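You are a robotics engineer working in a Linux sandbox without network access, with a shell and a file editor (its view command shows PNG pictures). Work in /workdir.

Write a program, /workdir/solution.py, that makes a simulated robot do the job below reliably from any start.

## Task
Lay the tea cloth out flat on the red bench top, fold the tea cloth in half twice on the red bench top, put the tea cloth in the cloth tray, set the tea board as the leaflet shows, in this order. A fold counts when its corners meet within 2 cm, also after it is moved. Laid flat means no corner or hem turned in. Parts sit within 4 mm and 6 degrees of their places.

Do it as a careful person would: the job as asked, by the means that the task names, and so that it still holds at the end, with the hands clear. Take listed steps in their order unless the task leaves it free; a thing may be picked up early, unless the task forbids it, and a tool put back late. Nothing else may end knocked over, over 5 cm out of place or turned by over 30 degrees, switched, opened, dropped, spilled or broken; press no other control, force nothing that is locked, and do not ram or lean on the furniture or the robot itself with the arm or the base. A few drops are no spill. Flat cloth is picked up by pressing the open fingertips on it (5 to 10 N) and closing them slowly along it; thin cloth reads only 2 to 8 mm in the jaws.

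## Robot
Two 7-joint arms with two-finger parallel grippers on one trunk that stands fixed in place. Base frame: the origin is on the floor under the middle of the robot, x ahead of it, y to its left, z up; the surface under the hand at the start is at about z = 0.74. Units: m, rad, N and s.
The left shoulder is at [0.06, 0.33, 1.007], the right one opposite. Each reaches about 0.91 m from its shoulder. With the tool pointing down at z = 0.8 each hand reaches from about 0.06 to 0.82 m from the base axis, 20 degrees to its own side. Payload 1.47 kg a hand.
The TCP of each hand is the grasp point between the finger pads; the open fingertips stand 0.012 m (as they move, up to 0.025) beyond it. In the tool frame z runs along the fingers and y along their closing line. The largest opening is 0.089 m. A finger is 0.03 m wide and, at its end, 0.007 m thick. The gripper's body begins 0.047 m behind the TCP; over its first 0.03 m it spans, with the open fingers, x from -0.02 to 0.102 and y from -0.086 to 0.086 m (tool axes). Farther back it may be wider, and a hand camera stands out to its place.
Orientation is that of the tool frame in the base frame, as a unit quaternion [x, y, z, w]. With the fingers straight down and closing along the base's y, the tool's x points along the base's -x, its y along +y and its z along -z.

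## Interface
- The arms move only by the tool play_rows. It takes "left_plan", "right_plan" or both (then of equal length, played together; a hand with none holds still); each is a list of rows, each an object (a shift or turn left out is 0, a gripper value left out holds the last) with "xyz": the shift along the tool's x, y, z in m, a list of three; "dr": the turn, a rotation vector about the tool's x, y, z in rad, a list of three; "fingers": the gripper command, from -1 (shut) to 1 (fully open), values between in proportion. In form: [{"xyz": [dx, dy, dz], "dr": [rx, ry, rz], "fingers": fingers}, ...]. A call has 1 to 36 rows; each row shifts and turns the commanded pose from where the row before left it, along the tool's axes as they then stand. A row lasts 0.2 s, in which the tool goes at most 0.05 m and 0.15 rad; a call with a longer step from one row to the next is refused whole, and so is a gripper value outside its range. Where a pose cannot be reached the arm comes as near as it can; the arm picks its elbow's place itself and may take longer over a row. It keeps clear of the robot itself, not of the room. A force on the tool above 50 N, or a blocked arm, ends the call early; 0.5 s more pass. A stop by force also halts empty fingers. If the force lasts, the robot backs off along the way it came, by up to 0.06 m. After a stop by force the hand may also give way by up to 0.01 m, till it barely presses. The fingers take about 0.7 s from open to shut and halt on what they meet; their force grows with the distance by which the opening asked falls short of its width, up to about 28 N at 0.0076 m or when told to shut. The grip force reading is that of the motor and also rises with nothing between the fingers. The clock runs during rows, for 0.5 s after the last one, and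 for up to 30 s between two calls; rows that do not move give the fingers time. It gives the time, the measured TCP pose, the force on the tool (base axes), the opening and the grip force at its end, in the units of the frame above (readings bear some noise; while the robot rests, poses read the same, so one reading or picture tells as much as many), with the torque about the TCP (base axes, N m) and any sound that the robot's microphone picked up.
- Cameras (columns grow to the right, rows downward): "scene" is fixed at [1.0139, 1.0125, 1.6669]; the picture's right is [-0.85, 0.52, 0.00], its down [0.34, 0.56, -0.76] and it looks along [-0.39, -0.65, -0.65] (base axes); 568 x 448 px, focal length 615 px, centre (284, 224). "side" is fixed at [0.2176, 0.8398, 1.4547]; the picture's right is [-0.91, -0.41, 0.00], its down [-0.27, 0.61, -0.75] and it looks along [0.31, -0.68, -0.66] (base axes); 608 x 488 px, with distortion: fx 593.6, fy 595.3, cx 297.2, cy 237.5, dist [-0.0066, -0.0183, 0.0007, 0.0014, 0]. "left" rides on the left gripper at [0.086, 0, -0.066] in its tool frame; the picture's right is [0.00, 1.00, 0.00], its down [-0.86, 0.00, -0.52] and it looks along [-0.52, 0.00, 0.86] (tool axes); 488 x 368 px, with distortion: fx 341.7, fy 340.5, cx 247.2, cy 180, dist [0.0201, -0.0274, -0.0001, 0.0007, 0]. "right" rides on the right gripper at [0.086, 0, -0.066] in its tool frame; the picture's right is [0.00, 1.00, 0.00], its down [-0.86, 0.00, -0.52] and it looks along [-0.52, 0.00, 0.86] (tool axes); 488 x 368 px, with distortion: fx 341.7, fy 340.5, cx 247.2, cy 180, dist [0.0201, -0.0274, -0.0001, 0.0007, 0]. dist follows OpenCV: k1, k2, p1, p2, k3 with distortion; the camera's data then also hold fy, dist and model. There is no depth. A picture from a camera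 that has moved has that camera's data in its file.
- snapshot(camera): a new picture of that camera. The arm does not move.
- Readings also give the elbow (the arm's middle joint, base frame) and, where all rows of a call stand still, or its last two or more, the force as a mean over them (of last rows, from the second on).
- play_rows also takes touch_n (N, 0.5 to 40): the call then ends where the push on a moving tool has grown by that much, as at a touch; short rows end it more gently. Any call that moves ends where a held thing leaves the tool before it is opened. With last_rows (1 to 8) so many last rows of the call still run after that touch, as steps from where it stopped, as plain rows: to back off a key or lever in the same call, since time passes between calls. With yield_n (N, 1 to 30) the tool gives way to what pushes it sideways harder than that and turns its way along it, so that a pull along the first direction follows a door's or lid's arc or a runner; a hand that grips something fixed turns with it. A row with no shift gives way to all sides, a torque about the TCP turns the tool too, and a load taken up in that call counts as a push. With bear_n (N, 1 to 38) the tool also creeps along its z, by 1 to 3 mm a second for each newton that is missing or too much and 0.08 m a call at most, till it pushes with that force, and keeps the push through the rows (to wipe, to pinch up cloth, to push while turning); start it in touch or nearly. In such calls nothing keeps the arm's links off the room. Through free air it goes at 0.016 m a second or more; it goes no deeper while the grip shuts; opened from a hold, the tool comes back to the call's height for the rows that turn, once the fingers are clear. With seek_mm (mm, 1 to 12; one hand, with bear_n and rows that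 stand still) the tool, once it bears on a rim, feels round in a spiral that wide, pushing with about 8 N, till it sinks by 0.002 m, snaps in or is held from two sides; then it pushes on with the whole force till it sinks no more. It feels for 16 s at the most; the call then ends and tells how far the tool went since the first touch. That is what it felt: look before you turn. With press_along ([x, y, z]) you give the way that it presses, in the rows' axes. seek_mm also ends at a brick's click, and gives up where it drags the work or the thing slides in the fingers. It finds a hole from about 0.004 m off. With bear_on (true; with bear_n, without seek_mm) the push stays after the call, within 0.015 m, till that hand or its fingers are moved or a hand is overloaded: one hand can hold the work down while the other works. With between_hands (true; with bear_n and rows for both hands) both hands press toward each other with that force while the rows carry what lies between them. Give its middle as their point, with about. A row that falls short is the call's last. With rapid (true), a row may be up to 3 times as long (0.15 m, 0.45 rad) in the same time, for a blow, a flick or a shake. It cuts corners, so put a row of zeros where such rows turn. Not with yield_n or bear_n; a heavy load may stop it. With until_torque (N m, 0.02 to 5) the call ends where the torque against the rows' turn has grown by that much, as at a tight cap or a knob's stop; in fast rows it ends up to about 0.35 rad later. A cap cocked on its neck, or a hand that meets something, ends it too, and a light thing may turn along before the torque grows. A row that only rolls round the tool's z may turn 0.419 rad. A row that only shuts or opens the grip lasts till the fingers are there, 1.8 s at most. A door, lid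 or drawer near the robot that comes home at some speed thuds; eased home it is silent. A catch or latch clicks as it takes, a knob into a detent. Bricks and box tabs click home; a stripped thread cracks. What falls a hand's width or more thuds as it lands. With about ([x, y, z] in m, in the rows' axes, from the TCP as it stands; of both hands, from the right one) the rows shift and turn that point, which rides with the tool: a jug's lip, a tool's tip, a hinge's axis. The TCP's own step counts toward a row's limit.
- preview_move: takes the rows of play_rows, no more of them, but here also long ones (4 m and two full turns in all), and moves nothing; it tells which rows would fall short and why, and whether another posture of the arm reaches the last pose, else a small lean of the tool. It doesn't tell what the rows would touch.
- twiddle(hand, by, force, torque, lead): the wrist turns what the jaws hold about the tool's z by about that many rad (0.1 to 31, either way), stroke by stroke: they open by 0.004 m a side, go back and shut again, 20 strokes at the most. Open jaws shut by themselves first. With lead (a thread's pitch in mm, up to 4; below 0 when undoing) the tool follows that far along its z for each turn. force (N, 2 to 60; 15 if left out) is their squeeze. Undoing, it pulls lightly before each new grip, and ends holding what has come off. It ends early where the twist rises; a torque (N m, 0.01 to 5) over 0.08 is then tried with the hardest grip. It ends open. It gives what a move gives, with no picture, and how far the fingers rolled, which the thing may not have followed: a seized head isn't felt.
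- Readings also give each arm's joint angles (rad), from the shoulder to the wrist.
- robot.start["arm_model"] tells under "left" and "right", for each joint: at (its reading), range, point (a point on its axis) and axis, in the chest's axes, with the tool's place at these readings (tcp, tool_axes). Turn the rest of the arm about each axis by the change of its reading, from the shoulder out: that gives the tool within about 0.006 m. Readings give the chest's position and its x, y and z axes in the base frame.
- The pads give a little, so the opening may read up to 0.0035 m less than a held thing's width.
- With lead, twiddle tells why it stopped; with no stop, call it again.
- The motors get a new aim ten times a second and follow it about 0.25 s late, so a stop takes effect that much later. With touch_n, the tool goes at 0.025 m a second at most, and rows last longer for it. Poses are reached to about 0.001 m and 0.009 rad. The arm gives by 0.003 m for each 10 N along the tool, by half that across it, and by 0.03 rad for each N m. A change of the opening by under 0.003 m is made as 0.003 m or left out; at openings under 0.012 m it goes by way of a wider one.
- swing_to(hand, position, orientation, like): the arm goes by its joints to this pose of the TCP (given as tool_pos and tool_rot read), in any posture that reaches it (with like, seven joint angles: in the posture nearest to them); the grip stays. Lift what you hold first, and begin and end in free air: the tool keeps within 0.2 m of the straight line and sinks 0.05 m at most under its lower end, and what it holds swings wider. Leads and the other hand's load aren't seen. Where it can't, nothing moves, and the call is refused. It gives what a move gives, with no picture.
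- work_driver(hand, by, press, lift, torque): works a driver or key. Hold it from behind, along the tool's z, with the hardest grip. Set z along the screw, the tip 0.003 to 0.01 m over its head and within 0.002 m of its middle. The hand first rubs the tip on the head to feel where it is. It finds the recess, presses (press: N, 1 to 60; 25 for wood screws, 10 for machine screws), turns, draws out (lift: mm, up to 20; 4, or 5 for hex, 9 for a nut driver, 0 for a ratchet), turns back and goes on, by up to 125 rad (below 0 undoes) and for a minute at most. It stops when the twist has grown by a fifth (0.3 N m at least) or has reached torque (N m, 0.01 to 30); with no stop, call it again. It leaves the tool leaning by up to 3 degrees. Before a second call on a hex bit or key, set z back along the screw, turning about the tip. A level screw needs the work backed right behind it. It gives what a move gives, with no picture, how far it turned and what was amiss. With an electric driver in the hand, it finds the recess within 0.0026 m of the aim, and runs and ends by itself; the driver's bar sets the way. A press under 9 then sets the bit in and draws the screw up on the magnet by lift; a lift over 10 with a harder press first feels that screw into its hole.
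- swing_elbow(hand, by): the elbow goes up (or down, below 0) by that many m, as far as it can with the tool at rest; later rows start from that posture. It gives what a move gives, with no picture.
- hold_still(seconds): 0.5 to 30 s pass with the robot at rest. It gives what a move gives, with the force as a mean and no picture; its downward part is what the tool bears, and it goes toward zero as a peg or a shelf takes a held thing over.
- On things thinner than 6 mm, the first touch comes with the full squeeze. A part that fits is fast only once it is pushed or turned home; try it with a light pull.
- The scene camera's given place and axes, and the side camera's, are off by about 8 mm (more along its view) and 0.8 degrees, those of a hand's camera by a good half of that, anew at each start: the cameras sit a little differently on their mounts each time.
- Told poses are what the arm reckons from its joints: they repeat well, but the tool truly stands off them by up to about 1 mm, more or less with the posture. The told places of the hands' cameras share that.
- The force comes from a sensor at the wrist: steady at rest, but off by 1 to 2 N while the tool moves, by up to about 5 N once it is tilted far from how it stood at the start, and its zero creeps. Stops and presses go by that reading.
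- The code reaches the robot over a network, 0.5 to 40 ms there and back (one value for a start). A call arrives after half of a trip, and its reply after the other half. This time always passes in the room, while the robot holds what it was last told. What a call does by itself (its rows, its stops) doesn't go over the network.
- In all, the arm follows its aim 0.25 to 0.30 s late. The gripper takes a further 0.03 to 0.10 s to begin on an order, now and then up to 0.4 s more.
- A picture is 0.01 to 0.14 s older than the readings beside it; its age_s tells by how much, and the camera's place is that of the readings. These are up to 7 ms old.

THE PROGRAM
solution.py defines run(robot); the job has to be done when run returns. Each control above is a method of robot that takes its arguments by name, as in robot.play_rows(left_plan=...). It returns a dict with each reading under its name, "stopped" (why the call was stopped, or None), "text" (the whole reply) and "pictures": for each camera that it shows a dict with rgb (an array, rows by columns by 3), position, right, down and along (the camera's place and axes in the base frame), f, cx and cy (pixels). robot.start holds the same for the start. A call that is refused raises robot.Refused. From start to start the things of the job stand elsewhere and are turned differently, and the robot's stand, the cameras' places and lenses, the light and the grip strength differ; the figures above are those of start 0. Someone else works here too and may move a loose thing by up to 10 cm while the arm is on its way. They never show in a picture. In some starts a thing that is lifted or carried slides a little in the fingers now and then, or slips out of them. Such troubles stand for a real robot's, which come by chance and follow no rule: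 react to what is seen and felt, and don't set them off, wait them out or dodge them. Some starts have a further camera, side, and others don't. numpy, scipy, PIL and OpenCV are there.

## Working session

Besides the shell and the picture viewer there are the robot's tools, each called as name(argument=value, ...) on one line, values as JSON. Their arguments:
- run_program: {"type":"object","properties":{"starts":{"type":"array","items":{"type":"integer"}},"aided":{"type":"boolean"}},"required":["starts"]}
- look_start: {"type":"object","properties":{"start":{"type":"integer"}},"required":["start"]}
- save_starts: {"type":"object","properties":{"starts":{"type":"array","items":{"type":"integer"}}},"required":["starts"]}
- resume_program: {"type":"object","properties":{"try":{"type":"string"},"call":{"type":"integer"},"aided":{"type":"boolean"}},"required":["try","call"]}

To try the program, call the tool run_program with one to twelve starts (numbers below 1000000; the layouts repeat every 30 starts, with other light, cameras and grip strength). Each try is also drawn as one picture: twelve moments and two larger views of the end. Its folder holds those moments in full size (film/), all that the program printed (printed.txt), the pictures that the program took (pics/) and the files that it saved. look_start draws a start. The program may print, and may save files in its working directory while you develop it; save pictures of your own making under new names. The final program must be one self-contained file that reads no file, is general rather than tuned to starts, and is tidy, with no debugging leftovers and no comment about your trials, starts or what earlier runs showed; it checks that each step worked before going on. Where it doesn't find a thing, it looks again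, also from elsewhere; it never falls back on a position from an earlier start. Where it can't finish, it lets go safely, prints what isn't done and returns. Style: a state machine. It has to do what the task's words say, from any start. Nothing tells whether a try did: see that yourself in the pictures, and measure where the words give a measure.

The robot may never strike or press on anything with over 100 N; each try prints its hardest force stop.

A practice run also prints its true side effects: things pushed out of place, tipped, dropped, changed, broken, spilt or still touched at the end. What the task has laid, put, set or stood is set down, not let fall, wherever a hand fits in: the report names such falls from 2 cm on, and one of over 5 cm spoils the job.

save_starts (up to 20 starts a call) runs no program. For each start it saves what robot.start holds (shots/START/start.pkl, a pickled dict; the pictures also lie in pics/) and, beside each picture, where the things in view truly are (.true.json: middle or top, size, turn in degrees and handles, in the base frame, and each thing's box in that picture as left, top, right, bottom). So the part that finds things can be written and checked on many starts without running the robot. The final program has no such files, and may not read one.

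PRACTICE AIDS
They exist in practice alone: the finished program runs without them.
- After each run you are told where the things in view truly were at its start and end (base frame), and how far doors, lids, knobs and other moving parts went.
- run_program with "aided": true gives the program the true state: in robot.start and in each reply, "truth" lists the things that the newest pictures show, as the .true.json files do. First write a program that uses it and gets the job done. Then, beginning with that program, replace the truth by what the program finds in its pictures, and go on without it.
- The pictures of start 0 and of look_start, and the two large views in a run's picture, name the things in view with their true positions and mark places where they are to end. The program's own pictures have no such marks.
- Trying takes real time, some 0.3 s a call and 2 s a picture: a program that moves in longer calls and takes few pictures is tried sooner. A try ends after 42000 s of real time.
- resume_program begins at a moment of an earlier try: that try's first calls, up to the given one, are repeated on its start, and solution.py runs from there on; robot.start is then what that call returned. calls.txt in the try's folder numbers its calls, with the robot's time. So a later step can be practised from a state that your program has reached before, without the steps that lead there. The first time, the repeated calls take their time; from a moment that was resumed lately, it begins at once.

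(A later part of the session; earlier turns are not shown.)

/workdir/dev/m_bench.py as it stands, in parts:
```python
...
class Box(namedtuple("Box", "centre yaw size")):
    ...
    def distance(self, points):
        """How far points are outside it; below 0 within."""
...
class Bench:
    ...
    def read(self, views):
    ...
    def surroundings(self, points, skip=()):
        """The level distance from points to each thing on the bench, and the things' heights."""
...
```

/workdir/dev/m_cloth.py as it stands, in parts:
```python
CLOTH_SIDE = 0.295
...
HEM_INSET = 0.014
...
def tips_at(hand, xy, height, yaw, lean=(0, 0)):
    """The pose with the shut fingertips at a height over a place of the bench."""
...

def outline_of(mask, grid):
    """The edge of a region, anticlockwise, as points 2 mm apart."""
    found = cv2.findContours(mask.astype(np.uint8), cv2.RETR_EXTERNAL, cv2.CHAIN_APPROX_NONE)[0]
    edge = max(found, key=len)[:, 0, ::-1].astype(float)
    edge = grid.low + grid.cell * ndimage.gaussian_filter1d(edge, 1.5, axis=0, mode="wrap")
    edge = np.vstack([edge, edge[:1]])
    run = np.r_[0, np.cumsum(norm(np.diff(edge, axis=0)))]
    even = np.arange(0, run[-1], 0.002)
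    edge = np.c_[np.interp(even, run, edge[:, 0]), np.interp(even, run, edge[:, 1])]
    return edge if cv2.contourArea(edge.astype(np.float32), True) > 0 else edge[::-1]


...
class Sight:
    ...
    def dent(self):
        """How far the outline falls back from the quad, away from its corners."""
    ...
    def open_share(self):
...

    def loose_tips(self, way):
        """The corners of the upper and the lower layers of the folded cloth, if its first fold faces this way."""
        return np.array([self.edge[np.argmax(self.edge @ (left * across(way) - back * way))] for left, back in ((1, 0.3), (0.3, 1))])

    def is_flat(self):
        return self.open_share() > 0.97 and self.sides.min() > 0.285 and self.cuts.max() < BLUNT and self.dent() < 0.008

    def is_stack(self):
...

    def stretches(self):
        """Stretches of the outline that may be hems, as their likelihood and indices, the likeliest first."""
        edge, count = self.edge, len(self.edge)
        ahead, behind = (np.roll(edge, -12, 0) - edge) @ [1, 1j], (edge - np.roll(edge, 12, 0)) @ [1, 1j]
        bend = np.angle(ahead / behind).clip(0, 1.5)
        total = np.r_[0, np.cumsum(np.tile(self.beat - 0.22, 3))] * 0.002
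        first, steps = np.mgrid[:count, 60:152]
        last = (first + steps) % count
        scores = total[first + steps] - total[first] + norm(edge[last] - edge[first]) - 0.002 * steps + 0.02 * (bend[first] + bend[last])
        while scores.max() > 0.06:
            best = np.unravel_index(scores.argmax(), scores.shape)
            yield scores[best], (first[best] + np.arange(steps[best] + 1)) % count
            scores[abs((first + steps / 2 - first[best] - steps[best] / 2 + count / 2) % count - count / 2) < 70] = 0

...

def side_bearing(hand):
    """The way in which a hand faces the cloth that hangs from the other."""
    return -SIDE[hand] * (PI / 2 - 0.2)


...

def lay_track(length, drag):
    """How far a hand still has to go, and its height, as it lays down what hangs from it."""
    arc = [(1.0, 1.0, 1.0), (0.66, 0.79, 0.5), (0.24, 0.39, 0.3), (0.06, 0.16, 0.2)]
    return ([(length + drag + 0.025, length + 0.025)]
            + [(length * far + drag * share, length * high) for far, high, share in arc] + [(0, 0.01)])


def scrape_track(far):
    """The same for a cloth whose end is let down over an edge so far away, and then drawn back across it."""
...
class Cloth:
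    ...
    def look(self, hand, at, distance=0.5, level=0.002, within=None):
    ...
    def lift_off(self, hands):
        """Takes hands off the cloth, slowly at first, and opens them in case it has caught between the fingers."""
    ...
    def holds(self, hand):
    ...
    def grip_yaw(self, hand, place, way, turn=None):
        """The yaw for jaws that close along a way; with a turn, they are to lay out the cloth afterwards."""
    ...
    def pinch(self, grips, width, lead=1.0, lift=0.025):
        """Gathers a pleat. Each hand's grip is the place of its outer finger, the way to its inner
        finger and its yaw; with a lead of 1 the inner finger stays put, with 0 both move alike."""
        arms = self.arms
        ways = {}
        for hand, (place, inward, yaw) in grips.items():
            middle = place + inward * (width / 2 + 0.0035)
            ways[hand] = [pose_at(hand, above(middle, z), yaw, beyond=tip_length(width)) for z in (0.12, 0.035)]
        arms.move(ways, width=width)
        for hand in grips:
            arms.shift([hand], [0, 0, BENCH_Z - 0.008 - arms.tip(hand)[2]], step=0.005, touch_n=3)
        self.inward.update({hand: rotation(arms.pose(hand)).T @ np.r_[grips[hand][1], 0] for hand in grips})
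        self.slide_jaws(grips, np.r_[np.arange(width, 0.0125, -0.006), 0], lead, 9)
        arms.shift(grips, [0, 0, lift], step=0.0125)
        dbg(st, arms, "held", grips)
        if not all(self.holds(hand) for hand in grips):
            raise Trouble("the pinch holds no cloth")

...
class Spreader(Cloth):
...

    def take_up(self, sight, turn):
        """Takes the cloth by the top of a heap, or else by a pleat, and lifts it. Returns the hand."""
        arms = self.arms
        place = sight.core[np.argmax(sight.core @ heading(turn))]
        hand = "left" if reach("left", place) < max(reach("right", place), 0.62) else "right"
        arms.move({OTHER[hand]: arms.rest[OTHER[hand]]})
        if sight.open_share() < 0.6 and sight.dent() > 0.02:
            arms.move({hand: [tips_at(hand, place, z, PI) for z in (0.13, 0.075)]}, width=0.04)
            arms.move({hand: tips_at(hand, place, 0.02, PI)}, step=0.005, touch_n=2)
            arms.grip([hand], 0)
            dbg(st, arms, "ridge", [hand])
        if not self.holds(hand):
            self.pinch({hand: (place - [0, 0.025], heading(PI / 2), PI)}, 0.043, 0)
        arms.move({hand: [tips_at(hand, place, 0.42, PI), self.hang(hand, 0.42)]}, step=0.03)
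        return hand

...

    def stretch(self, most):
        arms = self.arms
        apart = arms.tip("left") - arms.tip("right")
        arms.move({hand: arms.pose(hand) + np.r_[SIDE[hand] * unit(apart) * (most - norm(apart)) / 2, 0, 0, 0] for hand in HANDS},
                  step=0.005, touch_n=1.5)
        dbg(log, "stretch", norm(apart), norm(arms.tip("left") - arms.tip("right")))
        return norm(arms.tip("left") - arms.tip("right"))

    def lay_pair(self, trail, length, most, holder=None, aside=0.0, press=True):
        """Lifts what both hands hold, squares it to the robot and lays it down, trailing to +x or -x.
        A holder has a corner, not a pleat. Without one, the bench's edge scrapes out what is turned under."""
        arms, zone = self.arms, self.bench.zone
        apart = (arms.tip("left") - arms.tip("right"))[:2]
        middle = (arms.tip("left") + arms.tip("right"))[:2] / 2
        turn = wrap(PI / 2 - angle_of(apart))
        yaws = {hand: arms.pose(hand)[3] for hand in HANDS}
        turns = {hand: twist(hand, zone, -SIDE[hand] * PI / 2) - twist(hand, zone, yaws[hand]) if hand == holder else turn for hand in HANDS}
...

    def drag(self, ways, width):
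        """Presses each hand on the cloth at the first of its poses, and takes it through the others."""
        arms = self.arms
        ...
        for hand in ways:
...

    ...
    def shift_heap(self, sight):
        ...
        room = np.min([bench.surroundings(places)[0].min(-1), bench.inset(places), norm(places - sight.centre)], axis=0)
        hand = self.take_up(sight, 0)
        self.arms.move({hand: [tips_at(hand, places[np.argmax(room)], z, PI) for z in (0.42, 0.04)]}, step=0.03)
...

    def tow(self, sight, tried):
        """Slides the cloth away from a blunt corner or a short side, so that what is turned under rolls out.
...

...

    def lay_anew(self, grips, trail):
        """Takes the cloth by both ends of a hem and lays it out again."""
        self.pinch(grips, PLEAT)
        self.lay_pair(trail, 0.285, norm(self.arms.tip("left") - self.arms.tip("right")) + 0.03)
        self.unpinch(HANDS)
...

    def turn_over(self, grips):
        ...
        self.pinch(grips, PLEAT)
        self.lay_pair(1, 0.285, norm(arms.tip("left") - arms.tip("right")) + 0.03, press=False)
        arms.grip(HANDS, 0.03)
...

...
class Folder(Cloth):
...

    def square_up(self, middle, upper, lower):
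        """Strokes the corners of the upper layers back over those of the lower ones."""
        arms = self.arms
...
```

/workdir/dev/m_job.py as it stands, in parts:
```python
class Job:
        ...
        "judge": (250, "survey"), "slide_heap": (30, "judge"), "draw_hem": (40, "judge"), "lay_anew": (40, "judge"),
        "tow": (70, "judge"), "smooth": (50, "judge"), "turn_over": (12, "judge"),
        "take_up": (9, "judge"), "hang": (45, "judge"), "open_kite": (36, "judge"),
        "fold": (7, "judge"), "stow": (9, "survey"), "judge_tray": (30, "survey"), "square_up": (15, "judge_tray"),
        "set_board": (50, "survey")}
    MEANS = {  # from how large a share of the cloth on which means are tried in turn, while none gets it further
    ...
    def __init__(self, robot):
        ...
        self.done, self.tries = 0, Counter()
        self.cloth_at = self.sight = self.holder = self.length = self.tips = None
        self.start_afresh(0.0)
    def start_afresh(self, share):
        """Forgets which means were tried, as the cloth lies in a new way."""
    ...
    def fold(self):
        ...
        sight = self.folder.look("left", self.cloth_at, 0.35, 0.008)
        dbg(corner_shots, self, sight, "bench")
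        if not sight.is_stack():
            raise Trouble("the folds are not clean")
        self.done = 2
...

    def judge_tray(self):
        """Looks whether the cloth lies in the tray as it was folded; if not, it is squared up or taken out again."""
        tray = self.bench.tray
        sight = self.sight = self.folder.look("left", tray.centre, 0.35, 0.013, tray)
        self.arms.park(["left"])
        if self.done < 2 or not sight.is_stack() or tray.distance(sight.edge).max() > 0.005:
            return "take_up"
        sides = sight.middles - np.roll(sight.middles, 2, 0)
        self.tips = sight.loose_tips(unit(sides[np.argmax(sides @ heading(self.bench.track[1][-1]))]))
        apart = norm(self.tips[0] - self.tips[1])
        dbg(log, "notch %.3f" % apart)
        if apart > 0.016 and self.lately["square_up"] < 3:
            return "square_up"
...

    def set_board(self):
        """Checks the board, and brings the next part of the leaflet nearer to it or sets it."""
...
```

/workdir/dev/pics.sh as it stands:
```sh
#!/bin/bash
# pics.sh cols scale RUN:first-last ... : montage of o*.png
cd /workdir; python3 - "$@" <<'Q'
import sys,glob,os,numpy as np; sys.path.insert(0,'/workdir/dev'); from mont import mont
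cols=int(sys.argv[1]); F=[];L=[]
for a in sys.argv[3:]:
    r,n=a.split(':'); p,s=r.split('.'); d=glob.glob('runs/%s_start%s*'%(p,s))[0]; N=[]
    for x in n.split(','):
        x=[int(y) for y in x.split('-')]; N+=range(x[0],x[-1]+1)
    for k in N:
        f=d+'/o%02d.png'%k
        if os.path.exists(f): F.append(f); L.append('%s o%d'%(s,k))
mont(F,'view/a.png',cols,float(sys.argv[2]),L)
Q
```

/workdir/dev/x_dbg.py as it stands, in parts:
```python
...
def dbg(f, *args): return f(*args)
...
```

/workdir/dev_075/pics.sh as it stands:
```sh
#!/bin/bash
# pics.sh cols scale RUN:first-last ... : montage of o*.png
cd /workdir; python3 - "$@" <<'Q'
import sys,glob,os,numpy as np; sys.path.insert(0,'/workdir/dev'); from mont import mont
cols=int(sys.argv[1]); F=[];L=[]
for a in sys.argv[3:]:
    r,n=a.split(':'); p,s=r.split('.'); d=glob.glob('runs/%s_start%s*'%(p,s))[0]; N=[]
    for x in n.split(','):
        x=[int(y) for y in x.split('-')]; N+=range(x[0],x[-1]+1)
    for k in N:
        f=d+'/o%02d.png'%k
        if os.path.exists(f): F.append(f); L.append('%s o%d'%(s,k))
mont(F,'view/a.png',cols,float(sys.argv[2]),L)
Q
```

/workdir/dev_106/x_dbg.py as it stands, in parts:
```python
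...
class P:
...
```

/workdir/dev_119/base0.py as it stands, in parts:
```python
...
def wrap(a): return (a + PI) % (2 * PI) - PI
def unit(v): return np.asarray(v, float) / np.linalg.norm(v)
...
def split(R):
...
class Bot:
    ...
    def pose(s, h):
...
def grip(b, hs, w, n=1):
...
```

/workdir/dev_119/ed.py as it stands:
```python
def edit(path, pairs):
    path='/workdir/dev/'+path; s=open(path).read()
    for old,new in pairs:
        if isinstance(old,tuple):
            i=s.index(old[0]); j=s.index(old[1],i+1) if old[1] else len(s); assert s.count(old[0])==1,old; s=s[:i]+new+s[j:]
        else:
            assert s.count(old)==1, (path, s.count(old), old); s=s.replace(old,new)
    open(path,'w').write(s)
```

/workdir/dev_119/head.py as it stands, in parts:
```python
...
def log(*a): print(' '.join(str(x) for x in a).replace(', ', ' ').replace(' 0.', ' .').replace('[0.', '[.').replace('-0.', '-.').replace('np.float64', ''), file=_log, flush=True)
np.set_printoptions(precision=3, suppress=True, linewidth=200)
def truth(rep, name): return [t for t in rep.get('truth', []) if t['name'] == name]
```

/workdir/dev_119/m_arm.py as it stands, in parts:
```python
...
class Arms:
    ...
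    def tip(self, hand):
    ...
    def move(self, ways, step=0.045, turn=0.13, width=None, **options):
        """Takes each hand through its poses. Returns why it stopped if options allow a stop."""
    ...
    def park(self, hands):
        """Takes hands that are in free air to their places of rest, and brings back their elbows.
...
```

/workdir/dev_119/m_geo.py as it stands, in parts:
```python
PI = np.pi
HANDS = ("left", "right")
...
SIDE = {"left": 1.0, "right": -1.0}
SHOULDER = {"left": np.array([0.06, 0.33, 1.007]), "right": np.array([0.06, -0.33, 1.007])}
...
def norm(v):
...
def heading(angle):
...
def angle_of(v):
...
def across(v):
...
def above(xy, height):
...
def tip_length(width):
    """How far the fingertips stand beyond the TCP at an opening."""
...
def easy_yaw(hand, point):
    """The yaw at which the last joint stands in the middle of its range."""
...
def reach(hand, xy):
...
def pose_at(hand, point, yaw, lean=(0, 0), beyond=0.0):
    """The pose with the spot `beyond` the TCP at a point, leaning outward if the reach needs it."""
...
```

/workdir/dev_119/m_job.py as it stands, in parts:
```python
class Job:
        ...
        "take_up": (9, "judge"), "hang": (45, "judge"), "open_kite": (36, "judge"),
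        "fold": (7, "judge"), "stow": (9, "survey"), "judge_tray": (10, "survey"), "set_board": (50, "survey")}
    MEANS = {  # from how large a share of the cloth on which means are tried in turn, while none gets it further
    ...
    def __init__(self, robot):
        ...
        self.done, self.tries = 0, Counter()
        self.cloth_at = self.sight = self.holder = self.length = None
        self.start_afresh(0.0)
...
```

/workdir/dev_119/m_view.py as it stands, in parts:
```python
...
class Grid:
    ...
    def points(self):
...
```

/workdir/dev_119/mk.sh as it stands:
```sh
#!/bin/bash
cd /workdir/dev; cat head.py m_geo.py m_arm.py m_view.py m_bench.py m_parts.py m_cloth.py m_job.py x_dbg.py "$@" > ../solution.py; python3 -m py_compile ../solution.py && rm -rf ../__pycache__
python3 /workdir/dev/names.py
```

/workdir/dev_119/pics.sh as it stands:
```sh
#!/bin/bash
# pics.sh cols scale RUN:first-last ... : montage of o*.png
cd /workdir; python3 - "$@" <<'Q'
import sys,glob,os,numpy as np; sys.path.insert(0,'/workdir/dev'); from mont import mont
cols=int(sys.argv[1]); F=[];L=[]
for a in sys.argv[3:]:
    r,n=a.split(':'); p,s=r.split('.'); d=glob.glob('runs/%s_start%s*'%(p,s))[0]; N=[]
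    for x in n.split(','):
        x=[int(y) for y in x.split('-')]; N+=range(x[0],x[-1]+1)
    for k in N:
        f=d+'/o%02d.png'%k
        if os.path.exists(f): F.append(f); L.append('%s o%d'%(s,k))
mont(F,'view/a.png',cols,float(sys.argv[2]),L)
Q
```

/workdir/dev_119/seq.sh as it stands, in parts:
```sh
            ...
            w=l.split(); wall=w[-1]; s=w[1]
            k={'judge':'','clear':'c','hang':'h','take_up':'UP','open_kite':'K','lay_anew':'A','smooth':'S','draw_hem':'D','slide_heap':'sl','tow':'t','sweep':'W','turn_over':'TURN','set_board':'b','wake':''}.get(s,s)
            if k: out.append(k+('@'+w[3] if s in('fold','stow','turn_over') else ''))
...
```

View /workdir/view/a.png

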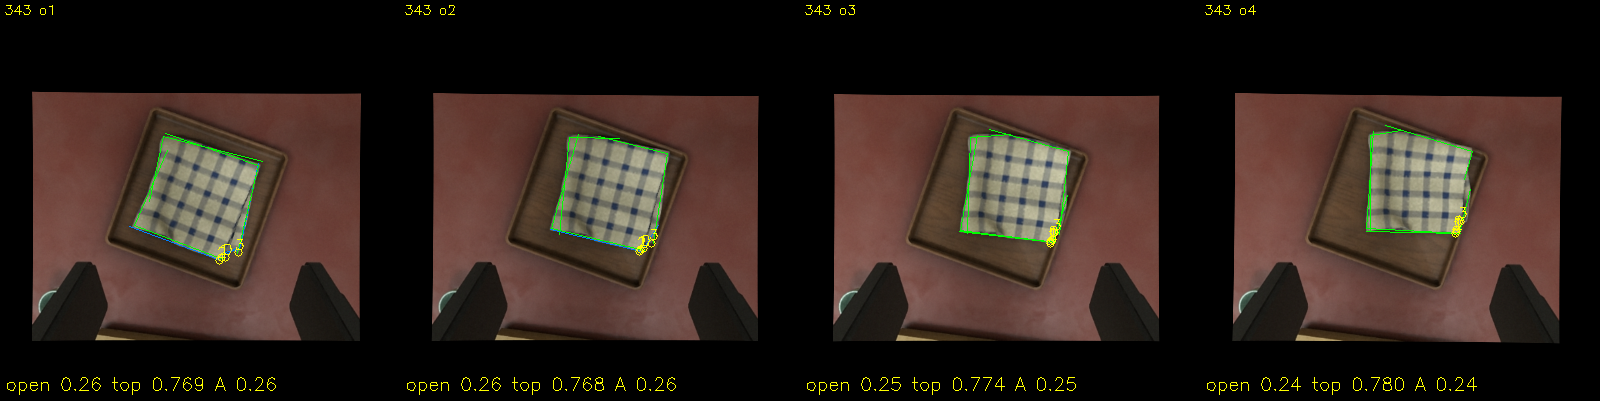

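```bash
cd /workdir; tail -22 runs/107_start336/log.txt | cut -c1-160; cd dev; cat > /tmp/e.py <<'Q'
from ed import edit
edit('m_cloth.py',[(("\n    def square_up(",None),"")])
edit('m_job.py',[
("self.length = self.tips = None","self.length = None"),
(("    def judge_tray(","    def set_board("),'''    def judge_tray(self):
        """Looks whether the cloth lies in the tray with its corners together; if not, it is taken out again."""
        tray = self.bench.tray
        sight = self.sight = self.folder.look("left", tray.centre, 0.35, 0.013, tray)
        self.arms.park(["left"])
        dbg(log, "notch %.3f" % sight.corner_gap(self.bench.track[1][-1]))
        if self.done < 2 or not sight.is_folded(self.bench.track[1][-1]) or tray.distance(sight.edge).max() > 0.003:
            return "take_up"
        self.done = 3
        return "survey"

'''),
('''"judge_tray": (30, "survey"), "square_up": (15, "judge_tray"),
        "set_board"''','''"judge_tray": (10, "survey"), "set_board"'''),
('''        dbg(corner_shots, self, sight, "bench")
        if not sight.is_stack():
''','''        dbg(log, "notch %.3f" % sight.corner_gap(0))
        if not sight.is_folded(0):
'''),
])
edit('m_cloth.py',[
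(("    def loose_tips(","    def is_flat("),'''    def corner_gap(self, bearing):
        """How far apart the corners of the folded cloth show in its outline, if its first fold faces about this way."""
        ways = self.middles - np.roll(self.middles, 2, 0)
        way = unit(ways[np.argmax(ways @ heading(bearing))])
        tips = [self.edge[np.argmax(self.edge @ (left * across(way) - back * way))] for left, back in ((1, 0.3), (0.3, 1))]
        return norm(tips[0] - tips[1])

'''),
("    def stretches(self):",'''    def is_folded(self, bearing):
        return self.is_stack() and self.sides.max() < 0.168 and self.dent() < 0.012 and self.corner_gap(bearing) < 0.0195

    def stretches(self):'''),
])
Q
PYTHONPATH=. python3 /tmp/e.py; cat > e44.py <<'Q'
STOP_AT, RESUME, CAP, CORNER_SHOTS, RESUMED_STOP, STOP_DONE = (), {'fold': 'judge'}, 750, False, (), 3
Q
bash mk.sh e44.py
```

```text
   shut | l [.511 .027 .743] w0.0065 
   edge | l [.508 .028 .753] w0.0065 
   in tray | l [.81  .624 .758] w0.0061 
> judge_tray call 480 t 948.6 wall 1755
  o21 sides [147 151 142 138] area .245 cuts [6 1 1 4] dent 4 true (0.25 array([ 6  4  4 11]) array([ 6 10]))
      max2d 10 max3d 11 [[-1 1 22] [2 4 21] [4 1 21] [-4 -4 24]] top .774
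> take_up call 484 t 954.6 wall 1760
   held | l [.748 .633 .769] w0.0025 
> hang call 491 t 979.0 wall 1839
votes 5.722860624496259 [-.04  -.048  .028]
tip [-.04  -.048 -.337] err [-.006  .002  .006] depths [.02  .236 .244 .343]
> open_kite call 512 t 999.6 wall 1911
  o22 sides [114 289 150 263] area .371 cuts [21 13  7 21] dent 34 true (0.39 array([105 104 211 219]) array([314  27]))
kite .0 [.132 .112]
   held | r [.636 .126 .759] w0.0043 
stretch .24992932262948855 .2781015185294739
  o23 sides [186 211 259 204] area .448 cuts [66  9 13 20] dent 57 true (0.45 array([ 83 221 189 138]) array([214 166]))
   held | r [.554 .026 .76 ] w0.0029 
stretch .12926282520646276 .19402489989014216
straighten left [ .312 -.218 -.819] [.42  .58  1.081]
straighten right [.251 .897 .218] [ .705 -.091  .904]
> judge call 555 t 1096.8 wall 2283
```

resume_program(try="107_start343", call=437, aided=true)

```text
start 343: the program ran to its end; ended at 1565 s after 433 calls; force stops 0; side effects: none; picture: runs/122_start343/film.png
truly, at the start (base frame, m): tea cloth middle [0.564, 0.229, 0.761], its own corners [[0.541, 0.318, 0.745], [0.512, 0.222, 0.741], [0.513, 0.144, 0.741], [0.665, 0.235, 0.741]], 24% lying open; red bench top top [0.675, 0.18, 0.74], turned -90.0 degrees; tray top [0.665, 0.487, 0.745], turned -110.0 degrees; tea board middle [0.383, 0.517, 0.751], turned -97.0 degrees; brewing pot middle [0.597, -0.224, 0.771], turned 108.0 degrees; leaf caddy middle [0.502, -0.236, 0.772], turned 156.0 degrees; tasting cup middle [0.384, -0.251, 0.759], turned 108.0 degrees; tasting cup middle [0.385, 0.134, 0.759], turned 40.0 degrees; tasting cup middle [0.623, -0.047, 0.759], turned 145.0 degrees; tasting cup middle [0.391, -0.031, 0.759],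 turned -81.0 degrees; tea strainer middle [0.49, -0.115, 0.762], turned 145.0 degrees; pot lid middle [0.386, -0.117, 0.755], turned 97.0 degrees; cloth tray middle [0.665, 0.487, 0.749], turned -110.0 degrees; leaflet middle [0.825, -0.027, 0.873], turned -103.0 degrees
truly, at the end (base frame, m): tea cloth middle [0.408, 0.085, 0.744], its own corners [[0.34, 0.159, 0.743], [0.341, 0.158, 0.741], [0.337, 0.15, 0.745], [0.343, 0.157, 0.744]], 26% lying open; red bench top top [0.675, 0.18, 0.74], turned -90.0 degrees; tray top [0.666, 0.49, 0.745], turned -110.0 degrees; tea board middle [0.383, 0.517, 0.751], turned -97.0 degrees; brewing pot middle [0.582, -0.28, 0.771], turned 80.0 degrees; leaf caddy middle [0.501, -0.34, 0.772], turned 143.0 degrees; tasting cup middle [0.405, -0.341, 0.759], turned 108.0 degrees; tasting cup middle [0.519, 0.68, 0.759], turned 108.0 degrees; tasting cup middle [0.38, 0.32, 0.759], turned -175.0 degrees; tasting cup middle [0.379, 0.72, 0.759], turned 15.0 degrees; tea strainer middle [0.661, -0.34, 0.762], turned 117.0 degrees; pot lid middle [0.341, -0.4, 0.755], turned 49.0 degrees
hang: the cloth does not come to hang from a corner
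lay_anew: the pinch holds no cloth
```

```bash
cd /workdir; bash dev/seq.sh 122; grep -E "held|tip|air|kite|notch|TROUBLE|ridge" runs/122_*/log.txt | cut -c1-140; bash dev/pics.sh 7 0.6 122.343:1-21
```

```text
343 wall 1654 judge_tray <30> UP hhhhh !(cloth does not) [o2 0.28] sl [o3 0.32] D [o4 0.38] D [o5 0.57] A [o6 0.93] S [o7 0.94] A !(pinchholds no) [o8 0.88] S [o9 0.96] t [o10 0.96] S [o11 0.99] S [o12 0.99] fold@817 <9> stow@870
notch .034
   held | l [.676 .466 .766] w0.0025 
tip [ .008  .02  -.231] err [ .008 -.01   .006] depths [.042 .166 .237 .276]
   air | l [.48  .03  1.102] w0.0025 | r [.483 .024 .878] w0.002 
tip [ .032  .004 -.228] err [.052 .031 .017] depths [-.018  .136  .245  .295]
   air | l [.477 .046 .878] w0.0025 | r [.48  .03  1.098] w0.002 
tip [ .072  .    -.227] err [.011 .038 .007] depths [.012 .162 .234 .281]
   air | l [.48  .031 1.098] w0.0025 | r [ .469 -.025  .877] w0.0035 
tip [ .02  -.024 -.279] err [ .004  .001 -.002] depths [-.019  .081  .209  .277]
   air | l [.483 .046 .877] w0.0025 | r [.48 .03 1.15] w0.0032 
tip [ .056 -.036 -.306] err [-.008 -.007  .011] depths [.007 .15  .24  .317]
TROUBLE the cloth does not come to hang from a corner [.48  .03  1.167] [ .438 -.178  .994] call 605
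pairs 0 [['1/22' '3/26'] ['2/20' '1/22'] ['3/26' '2/20']]
pairs 0 [['2/21' '1/22'] ['3/26' '2/20']]
   held | l [.591 .105 .76 ] w0.0035 | r [ .588 -.05   .761] w0.0107 
   held | l [.447 .17  .762] w0.0025 | r [.6   .161 .758] w0.0 
TROUBLE the pinch holds no cloth [.447 .17  .786] [.597 .158 .782] call 717
   held | l [.552 .229 .746] w0.0025 | r [ .539 -.037  .746] w0.0025 
   ridge | l [ .45  -.03   .765] w0.0025 
chord .053 tip to far end .254 length .302
held max2d 23 max3d 54 [[-2 10 3] [-2 9 1] [-1 -13 50] [5 -5 41]] top .797
notch .012
```

View /workdir/view/a.png

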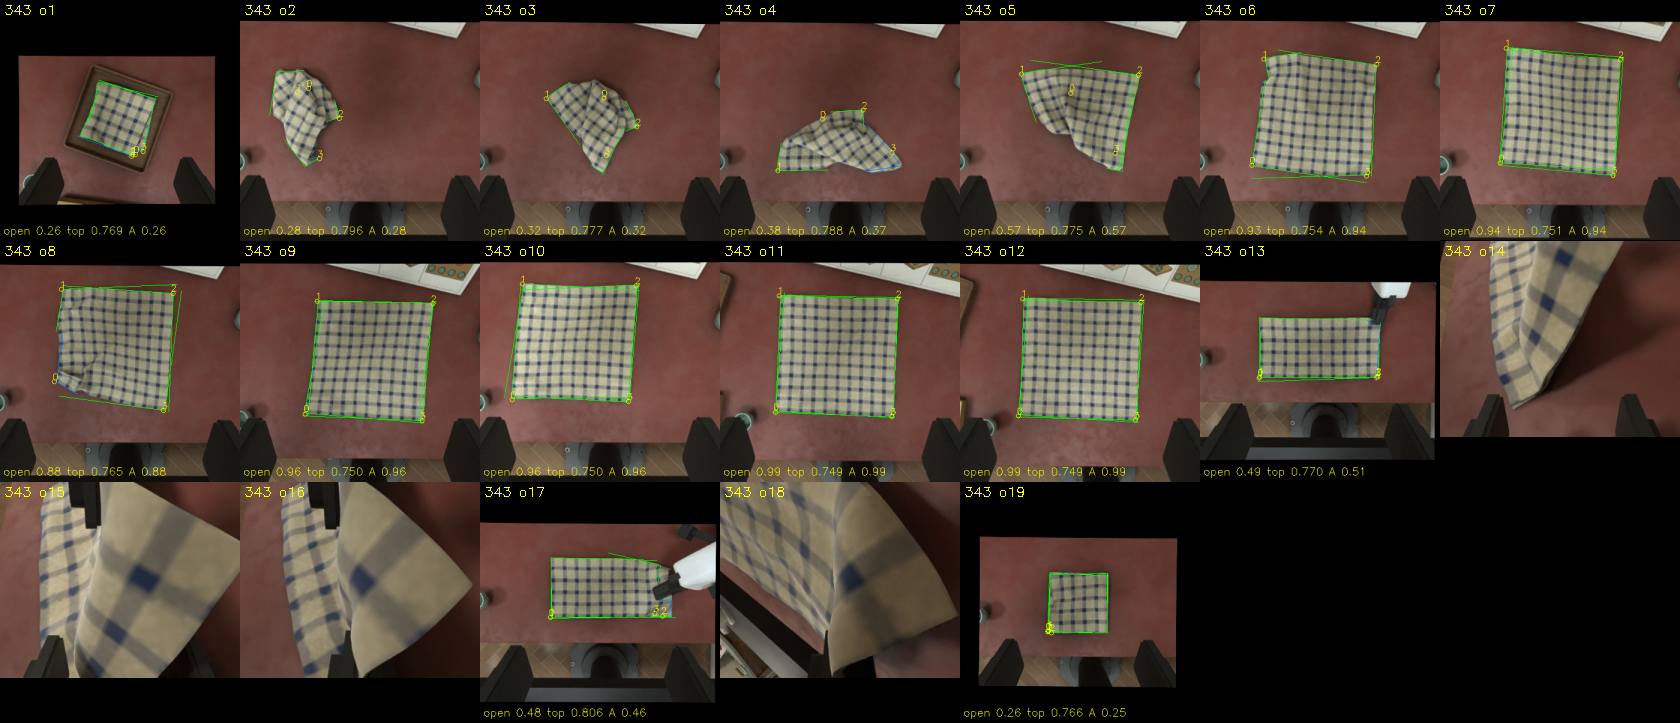

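```bash
cd /workdir; bash dev/seq.sh 100 | grep UP | sed 's/\[o[0-9]* /[/g' | cut -c1-520; grep -A16 "^def pose_at" dev/m_geo.py; grep -A4 "^def reach\|^def wrist_d" dev/m_geo.py; python3 - <<'Q'
import glob,re,numpy as np
R=[]
for d in sorted(glob.glob('runs/087_*')+glob.glob('runs/1[0-2]?_*')):
    last=None
    try: L=open(d+'/log.txt').readlines()
    except: continue
    for l in L:
        if l.startswith('>'): last=l.split()[1]
        if last=='lay_anew' and l.startswith('   held |'):
            m=re.findall(r'([lr]) \[([^\]]*)\] w([\d.]+)',l); P=[np.array(x[1].split(),float) for x in m]
            for (h,_,w),p,o in zip(m,P,P[::-1]):
                r=p[:2]-[.06,.33 if h=='l' else -.33]; u=(o-p)[:2]; R.append((np.linalg.norm(r),float(w),r@u/np.linalg.norm(r)/np.linalg.norm(u)))
R=np.array(R); print(len(R)); print('empty',np.round(R[R[:,1]<.0007],2).tolist()); print('far ok',np.round(R[(R[:,1]>.0007)&(R[:,0]>.68)],3).tolist()); print(np.histogram(R[:,1],[0,.0007,.002,.0032,.005,.008,.012,.1])[0])
Q
```

```text
307 wall 4110  [ .525 -.01 ] near .325 far .775  cccccc shift_heap survey c shift_heap survey cc shift_heap survey c [0.28] sl [0.28] sl [0.28] D [0.42] D !(left hand fell) ! [0.31] D [0.39] A [0.8] S [0.76] t [0.76] A [0.74] t [0.73] t [0.75] D [0.75] UP h K !(move was stopped:) [0.42] D [0.53] D [0.54] D [0.68] t [0.72] t [0.72] t [0.72] D [0.62] A [0.66] UP h !(tip of the) [0.24] UP h K K K [0.35] sl [0.35] sl [0.35] A [0.41] D [0.4] A [0.47] D [0.46] A [0.43] D [0.43] D
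319 wall 3097  [ .525 -.08 ] near .325 far .9  cccccccc [0.28] sl [0.28] sl [0.28] sl [0.28] D [0.28] D [0.28] D [0.28] UP hhh K [0.74] t [0.77] t [0.79] t [0.79] t [0.79] D [0.66] A [0.94] S [0.99] fold@439 <14> stow@482 <14> judge_tray <13> survey b b b b !(caddy does not) survey b b b b b b
326 wall 3708  [ .48  -.095] near .275 far .72  ccccccccc [0.19] sl [0.23] D [0.41] A [0.7] t [0.87] S [0.92] S [0.99] fold@308 !(short side was) [0.29] sl [0.33] D [0.38] D [0.38] D [0.38] D [0.36] UP hhhhh K K K K !(cloth does not) [0.29] sl [0.29] D [0.47] D !(left hand fell) [0.45] D [0.44] D [0.51] D [0.5] A [0.76] t [0.92] S [0.9] t [0.91] t [0.93] W [0.7] t
def pose_at(hand, point, yaw, lean=(0, 0), beyond=0.0):
    """The pose with the spot `beyond` the TCP at a point, leaning outward if the reach needs it."""
    point = np.asarray(point, float)
    outward = unit(point[:2] - SHOULDER[hand][:2])
    for extra in np.arange(0, 0.9, 0.01):
        pose = np.r_[point, yaw, np.add(lean, extra * outward)]
        pose[:3] -= beyond * rotation(pose)[:, 2]
        if wrist_distance(hand, pose) < 0.636:
            break
    return pose


def view_pose(target, distance, yaw, tilt=CAMERA_TILT, hand=None):
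    """The pose that aims a hand's camera at a target. The full tilt looks straight down; with
    the hand named, it looks as much aslant as keeps the wrist in reach and away from the shoulder."""
    outward = unit(target[:2] - SHOULDER[hand][:2]) if hand else 0
    for extra in sorted(np.arange(-0.6, 0.9, 0.02), key=abs):
def wrist_distance(hand, pose):
    z, flange = rotation(pose)[:, 2], flange_of(hand, pose)
    return norm(flange - 0.076 * unit(flange - z * (flange @ z)))


def reach(hand, xy):
    return norm(np.asarray(xy)[..., :2] - SHOULDER[hand][:2])


def pose_at(hand, point, yaw, lean=(0, 0), beyond=0.0):
166
empty [[0.76, 0.0, -0.69], [0.78, 0.0, -0.71], [0.73, 0.0, -0.7]]
far ok [[0.737, 0.002, -0.459], [0.717, 0.004, 0.459], [0.699, 0.01, 0.266], [0.7, 0.002, 0.491], [0.689, 0.002, 0.394], [0.705, 0.002, 0.396], [0.711, 0.002, -0.643], [0.695, 0.003, 0.425]]
[ 3  1 70 48 11 32  1]
```

```bash
cd /workdir/dev; cat > /tmp/e.py <<'Q'
from ed import edit
edit('m_cloth.py',[
(("def side_bearing(","def lay_track("),""),
(("    def take_up(","    def stretch("),'''    def take_up(self, sight, bearing):
        """Takes the cloth by the top of a heap, or else by a pleat on one side, and lifts it. Returns the hand."""
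        arms = self.arms
        top, place = (points[np.argmax(points @ heading(bearing))] for points in (sight.core, sight.inner))
        hand = "left" if reach("left", place) < max(reach("right", place), 0.62) else "right"
        way = across(unit(place - SHOULDER[hand][:2]))
        yaw = self.grip_yaw(hand, place, way)
        if sight.open_share() < 0.6 and sight.dent() > 0.02:
            arms.move({hand: [tips_at(hand, top, z, yaw) for z in (0.13, 0.075)]}, width=0.04)
            arms.move({hand: tips_at(hand, top, 0.02, yaw)}, step=0.005, touch_n=2)
            arms.grip([hand], 0)
            dbg(st, arms, "ridge", [hand])
            if not self.holds(hand):
                arms.grip([hand], 0.06)
        if not self.holds(hand):
            self.pinch({hand: (place - 0.025 * way, way, yaw)}, 0.043, 0)
        arms.move({hand: tips_at(hand, arms.tip(hand), 0.42, yaw)}, step=0.03)
        return hand

    def put_down(self, hand, place, spread):
        """Lets down what hangs from a hand, drawing it out by so much to either side of a place."""
        spots = [(place + [0, SIDE[hand] * spread * share], high) for share, high in ((-0.7, 0.42), (-0.7, 0.32), (0.2, 0.15), (1, 0.03))]
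        self.arms.move({hand: [tips_at(hand, spot, high, easy_yaw(hand, place)) for spot, high in spots]}, step=0.03)
        self.arms.grip([hand], 0.05)
        self.lift_off([hand])

'''),
(("    def lay_pair(","    def drag("),'''    def lay_pair(self, trail, press=True):
        """Lifts the hem that both hands hold, squares it to the robot and lays it down, trailing to +x or -x.
        Trailing to -x, the bench's edge scrapes out what is turned under."""
        arms, zone = self.arms, self.bench.zone
        apart = (arms.tip("left") - arms.tip("right"))[:2]
        middle = (arms.tip("left") + arms.tip("right"))[:2] / 2
        turn, most = wrap(PI / 2 - angle_of(apart)), norm(apart) + 0.03
        yaws = {hand: arms.pose(hand)[3] for hand in HANDS}

        def both(centre, high, span, done, lean):
            line = heading(angle_of(apart) + done * turn)
            return {hand: tips_at(hand, centre + SIDE[hand] * line * span / 2, high, yaws[hand] + done * turn,
                                  -SIDE[hand] * lean * line - [np.interp(centre[0], [0.15, 0.33], [0.8, 0]) * (high > 0.15), 0]) for hand in HANDS}

        def follow(stages, step):
            arms.move({hand: [stage[hand] for stage in stages] for hand in HANDS}, step=step)

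        def crowding(end):
            places = [end + [0, SIDE[hand] * (most + 0.06) / 2] for hand in HANDS]
            return max(0.025 - self.bench.surroundings(places)[0].min(), 0)

        x = max(zone[0] - trail * (CLOTH_SIDE / 2 - HEM_INSET), 0.28)
        end = min((np.array([x, zone[1] + shift]) for shift in (0, 0.02, -0.02, 0.04, -0.04, 0.06, -0.06)), key=crowding)
        room = self.bench.far - 0.03 - end[0] if trail > 0 else end[0] - 0.2
        track = lay_track(0.285, np.clip(room - 0.31, 0.01, 0.05))
        if trail < 0 and end[0] - self.bench.near < 0.42:
            track = scrape_track(end[0] - self.bench.near)
        start, top = end + [trail * track[0][0], 0], track[0][1] + 0.02
        span = min(norm(apart) - 0.005, 0.29)
        lifted = middle + 0.6 * (zone - middle)
        follow([both(middle, 0.08, span, 0, 0.1), both(lifted, top, span, 0, 0.2)]
               + [both(lifted + done * (start - lifted), top, span, done, 0.2) for done in (0.25, 0.5, 0.75, 1)], 0.035)
        span = self.stretch(most) - 0.004
        follow([both(end + [trail * far, 0], high, span, 1, 0.2 * min(high / 0.1, 1)) for far, high in track[:-1]]
               + [both(end, 0.028, span, 1, 0)] + press * [both(end, 0.006, span - 0.03, 1, 0)], 0.03)

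'''),
(("        hand = self.take_up(sight, 0)","    def tow("),'''        self.put_down(self.take_up(sight, 0), places[np.argmax(room)], 0)

'''),
('''self.lay_pair(trail, 0.285, norm(self.arms.tip("left") - self.arms.tip("right")) + 0.03)''','self.lay_pair(trail)'),
('''self.lay_pair(1, 0.285, norm(arms.tip("left") - arms.tip("right")) + 0.03, press=False)''','self.lay_pair(1, press=False)'),
('''            ways[hand] = [pose_at(hand, above(middle, z), yaw, beyond=tip_length(width)) for z in (0.12, 0.035)]
''','''            lean = level_lean(hand, middle, yaw)
            ways[hand] = [pose_at(hand, above(middle, z), yaw, lean, tip_length(width)) for z in (0.12, 0.035)]
'''),
('''def outline_of(''','''def level_lean(hand, xy, yaw):
    """The lean that a far place needs, made about the closing line so that both fingertips stay level."""
    outward = tips_at(hand, xy, 0, yaw)[4:]
    return heading(yaw) * np.clip(outward @ outward / (outward @ heading(yaw) + 1e-9), -0.6, 0.6)


def outline_of('''),
])
edit('m_job.py',[
('''        "take_up": (9, "judge"), "hang": (45, "judge"), "open_kite": (36, "judge"),
''',''),
('"turn_over": (12, "judge"),','"turn_over": (12, "judge"), "shake_out": (16, "judge"),'),
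("self.cloth_at = self.sight = self.holder = self.length = None","self.cloth_at = self.sight = None"),
(("    def take_up(","    def lay_anew("),'''    def shake_out(self):
        """Lifts the cloth by one spot, each time by another, and lays it down loosely for a new beginning."""
        self.start_afresh(0.0)
        self.done, self.cloth_at = 0, self.sight.centre
        hand = self.spreader.take_up(self.sight, 2.4 * self.tries["shake_out"])
        self.cloth_at = self.bench.zone
        self.spreader.put_down(hand, self.bench.zone, 0.17)
        return "judge"

'''),
])
s=open('m_job.py').read().replace('"take_up"','"shake_out"'); open('m_job.py','w').write(s)
Q
PYTHONPATH=. python3 /tmp/e.py; sed -i "s/'take_up':'UP'/'take_up':'UP','shake_out':'UP'/" seq.sh; grep -n "hems\b\|\.skew\|Hem\b" m_cloth.py | cut -c1-140; cd ..; sed -n 1,75p dev/m_bench.py; cat dev/m_view.py | sed -n 1,101p
```

```text
47:Hem = namedtuple("Hem", "way length")
48:Corner = namedtuple("Corner", "at hems skew index")
58:        lines, hems = [], []
68:            hems.append(Hem(lines[-1][1], count * 0.002))
69:        angle = np.arccos(np.clip(hems[0].way @ hems[1].way, -1, 1))
72:            corners.append(Corner(tip if norm(tip - edge[i]) < 0.008 else edge[i], hems, abs(angle - PI / 2), i))
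140:        """Where the hems at a corner of the quad meet, and how far short of that the cloth ends."""
189:        """Stretches of the outline that may be hems, as their likelihood and indices, the likeliest first."""
207:    def whole_hems(self):
208:        """The hems that lie nearly straight, anticlockwise: each end's place and the way along the hem from there."""
209:        hems = []
214:                hems.append([(middle + way * (way @ (end - middle)), way) for end, middle, way in lines])
215:        return hems
219:        hems = []
225:                hems.append([(ends[0] - 0.02 * way, way), (ends[1] + 0.02 * way, -way)])
226:        return hems
228:    def slack_hems(self):
235:                straight = sum(min(hem.length, 0.1) for hem in p.hems + q.hems)
236:                paths.append((straight + 0.3 * self.beat[path].mean() - 0.2 * (p.skew + q.skew) - 3 * sag.max(), path))
524:        pairs = sight.slack_hems()[:4]
549:        for hem in sides or sight.whole_hems():
561:        dbg(log, "hems", [(round(c, 1), round(l.bearing, 1), l.trail) for c, l in found])
610:    """The once-folded cloth. Places on it are given from its right loose corner: along the hems, and back to the fold."""
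620:        """The pose in which the right hand keeps the short side square, with its fingers leaning along the hems."""
629:        """Lifts the middle line at both hems and lays the halves down together, keeping hold of it.
# A kind of part: the radius and height of its rim, its full height, the width at which it is gripped
# and the fingertips' height there, and its looks (size, green, blue, hollowness) with their leeway.
Kind = namedtuple("Kind", "name count radius rim height width grip looks leeway")
POT = Kind("pot", 1, 0.029, 0.062, 0.062, 0.058, 0.035, (1.02, 0.69, 0.0, 0.65), (0.03, 0.05, 0.05, 0.25))
STRAINER = Kind("strainer", 1, 0.029, 0.045, 0.045, 0.058, 0.037, (1.015, 0.49, 0.11, 0.13), (0.03, 0.04, 0.05, 0.15))
LID = Kind("lid", 1, 0.0255, 0.009, 0.03, 0.017, 0.019, (1.02, 0.65, 0.02, -0.09), (0.03, 0.04, 0.05, 0.08))
CADDY = Kind("caddy", 1, 0.022, 0.064, 0.064, 0.044, 0.036, (0.98, 0.0, -0.3, -0.1), (0.03, 0.12, 0.1, 0.1))
CUP = Kind("cup", 4, 0.022, 0.038, 0.038, 0.044, 0.018, (1.035, 0.7, 0.0, 0.45), (0.03, 0.05, 0.05, 0.18))
KINDS = (POT, STRAINER, LID, CADDY, CUP)

BOARD_SIZE, BOARD_TOP = np.array([0.252, 0.148]), 0.022
TRAY_SIZE, TRAY_TOP = np.array([0.21, 0.21]), 0.022
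LEAFLET_SIZE, LEAFLET_TOP = np.array([0.42, 0.193]), 0.27
RECESSES = np.array([  # x and y on the board, and radius
    [-0.048, 0.038, 0.0247], [0.048, 0.038, 0.0228],
    [-0.096, -0.038, 0.0137], [-0.032, -0.038, 0.0137], [0.032, -0.038, 0.0137], [0.096, -0.038, 0.0137]])
MAP = Grid([0.1, -0.9], [1.0, 1.1], 0.005)
FAN = np.array([heading(angle) for angle in np.arange(0, 2 * PI, PI / 16)])


class Part:
    """A part, its place, the level on which it stands, and how doubtful its sighting was."""

    def __init__(self, kind, at, base=0.0, doubt=0.0):
        self.kind, self.at, self.base, self.doubt = kind, at, base, doubt


class Box(namedtuple("Box", "centre yaw size")):
    """A rectangular thing on the bench."""

    def place(self, local):
        return self.centre + turned(local, self.yaw)

    def distance(self, points):
        """How far points are outside it; below 0 within."""
        beyond = abs(turned(points - self.centre, -self.yaw)) - self.size / 2
        return norm(np.maximum(beyond, 0)) + np.minimum(beyond.max(-1), 0)


def find_box(layer, size, least):
    """The rectangle that best covers a marked patch of the map, or None."""
    half = int(norm(size) / 2 / MAP.cell) + 5
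    cells = MAP.cell * np.moveaxis(np.mgrid[-half:half + 1, -half:half + 1], 0, -1)
    best, found = least, None
    for yaw in np.radians(np.arange(-135, 45 if size[0] != size[1] else -45, 2)):
        distance = Box(np.zeros(2), yaw, size).distance(cells)
        inside = np.clip(0.5 - distance / MAP.cell, 0, 1)
        around = (1 - inside) * (distance < 0.02)
        score = cv2.filter2D(layer.astype(np.float32), -1, inside / inside.sum() - 0.5 * around / around.sum())
        if score.max() > best:
            best, found = score.max(), Box(MAP.low + MAP.cell * np.array(np.unravel_index(score.argmax(), score.shape)), yaw, size)
    return found


def colour_maps(views):
    """For each cell of the map, how many views show it, show bare bench, the board's and the tray's wood."""
    maps = np.zeros((4,) + MAP.shape)
    for view in views:
        green, blue, _ = np.moveaxis(view.tints(), -1, 0)
        yellow = green - blue
        bare = (abs(yellow) < 0.2) & (green > -0.2) & (green < 0.28)
        board = (yellow > 0.48) & (blue < -0.14) & (green > 0.24) & (green < 0.45)
        tray = (yellow > 0.22) & (yellow < 0.48) & (green > 0.08) & (green < 0.3)
        for layer, mask, height in zip(maps, (np.ones_like(bare), bare, board, tray), (0, 0, BOARD_TOP, 0.012)):
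            image, shown = view.plan(MAP, BENCH_Z + height, mask.astype(np.float32))
            layer += image * shown
    return maps[0], maps[1], maps[2] / np.maximum(maps[0], 1), maps[3] / np.maximum(maps[0], 1)


def fit_circle(grid, image, shown, centre, radius, reaches):
    """Fits a circle to the places where an image falls off outward. Also returns the share that fits."""
    for far in reaches:
        offsets = np.linspace(-far, far, 25) * grid.cell
        ways = FAN[grid.sample(shown.astype(np.float32), centre + (radius + 3 * grid.cell) * FAN) > 0.99]
        if len(ways) < 12:
class View:
    """One picture of a hand's camera, with its geometry."""

    def __init__(self, picture, width, mount=np.zeros(6)):
        self.rgb = picture["rgb"]
        self.told = np.array(picture["position"], float), np.array([picture["right"], picture["down"], picture["along"]], float).T
        self.seat(mount)
        self.K = np.array([[picture["f"], 0, picture["cx"]], [0, picture.get("fy", picture["f"]), picture["cy"]], [0, 0, 1.0]])
        self.dist = np.array(picture.get("dist", np.zeros(5)), float)
        self.clear = np.full(self.rgb.shape[:2], 255, np.uint8)
        end = tip_length(width) + 0.003
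        for side in (-1, 1):
            box = [[x, side * (width / 2 + y), z] for x in (-0.018, 0.018)
                   for y, z in ((-0.003, end), (0.011, end), (-0.003, -0.05), (0.034, -0.05))]
            outline = self.pixels((np.array(box) - CAMERA_AT) @ CAMERA_AXES)
            cv2.fillConvexPoly(self.clear, cv2.convexHull(outline.astype(np.int32)), 0)

    def tints(self):
        """Green over red, blue over green, and brightness, as logarithms less those of the bench."""
        level = np.log(cv2.GaussianBlur(self.rgb.astype(np.float32), (0, 0), 0.8) + 6)
        layers = level[..., 1] - level[..., 0], level[..., 2] - level[..., 1], level.mean(-1)
        seen = self.clear > 0
        bench = seen & (layers[0] < np.percentile(layers[0][seen], 10) + 0.15)
        return np.dstack([layer - np.median(layer[bench]) for layer in layers])

    def seat(self, mount):
        """Corrects the told place of the camera by a shift and a turn in its own axes."""
        eye, axes = self.told
        self.eye, self.axes = eye + axes @ mount[:3], axes @ Rot.from_rotvec(mount[3:]).as_matrix()
        return self

    def hide(self, centres, radii):
        """Marks what lies behind these balls as not shown."""
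        seen = (centres - self.eye) @ self.axes
        for spot, pixel, radius in zip(seen, self.pixels(seen), radii):
            if spot[2] > 0.03 and norm(spot[:2]) < 1.1 * spot[2] + radius:
                size = self.K[0, 0] * radius * norm(spot) / spot[2] ** 2
                cv2.circle(self.clear, tuple(int(v) for v in pixel), int(size), 0, -1)

    def pixels(self, seen):
        depth = np.maximum(seen[..., 2], 1e-3)
        x, y = seen[..., 0] / depth, seen[..., 1] / depth
        r = np.minimum(x * x + y * y, 1.2)
        k1, k2, p1, p2, k3 = self.dist
        gain = 1 + r * (k1 + r * (k2 + r * k3))
        u = x * gain + 2 * p1 * x * y + p2 * (r + 2 * x * x)
        v = y * gain + p1 * (r + 2 * y * y) + 2 * p2 * x * y
        return np.stack([self.K[0, 0] * u + self.K[0, 2], self.K[1, 1] * v + self.K[1, 2]], -1)

    def project(self, points):
        return self.pixels((np.asarray(points, float) - self.eye) @ self.axes)

    def ground(self, pixels, z):
        """Where the rays through the pixels meet the level z."""
        pixels = np.asarray(pixels, float)
        flat = cv2.undistortPoints(pixels.reshape(-1, 1, 2), self.K, self.dist).reshape(-1, 2)
        rays = np.c_[flat, np.ones(len(flat))] @ self.axes.T
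        return (self.eye + rays * ((z - self.eye[2]) / rays[:, 2])[:, None]).reshape(pixels.shape[:-1] + (3,))

    def plan(self, grid, z, image=None):
        """The picture drawn onto a level grid, and which cells it shows."""
        pixels = self.project(np.dstack([grid.points(), np.full(grid.shape, z)])).astype(np.float32)
        return (cv2.remap(self.rgb if image is None else image, pixels, None, cv2.INTER_LINEAR),
                cv2.remap(self.clear, pixels, None, cv2.INTER_NEAREST) > 0)


class Grid:
    """Square cells over a part of the bench; rows run along x and columns along y."""

    def __init__(self, low, high, cell):
        self.low, self.cell = np.asarray(low, float), cell
        self.shape = tuple(np.ceil((np.asarray(high) - self.low) / cell).astype(int))

    def points(self):
        return self.low + self.cell * np.moveaxis(np.indices(self.shape), 0, -1)

    def polygon(self, corners):
        index = np.rint(16 * (np.asarray(corners)[:, ::-1] - self.low[::-1]) / self.cell).astype(np.int32)
        return cv2.fillPoly(np.zeros(self.shape, np.uint8), [index], 1, shift=4) > 0

    def sample(self, image, points, outside=0.0):
        index = (np.asarray(points, float)[..., :2] - self.low) / self.cell
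        values = ndimage.map_coordinates(image, index.reshape(-1, 2).T, output=np.float32, order=1, cval=outside)
        return values.reshape(index.shape[:-1])


def largest(mask):
    labels, count = ndimage.label(mask)
    return labels == 1 + np.argmax(np.bincount(labels.ravel())[1:]) if count else mask


def falls(profiles, offsets):
    """The offset at which each profile falls most steeply."""
    slope = -np.gradient(profiles, axis=1)
    weights = np.maximum(slope - 0.6 * slope.max(1, keepdims=True), 0) + 1e-9
    return (weights * offsets).sum(1) / weights.sum(1)


def lookup(image, pixels):
    index = np.moveaxis(np.rint(pixels).astype(int), -1, 0)
    return image[index[1].clip(0, image.shape[0] - 1), index[0].clip(0, image.shape[1] - 1)]
```

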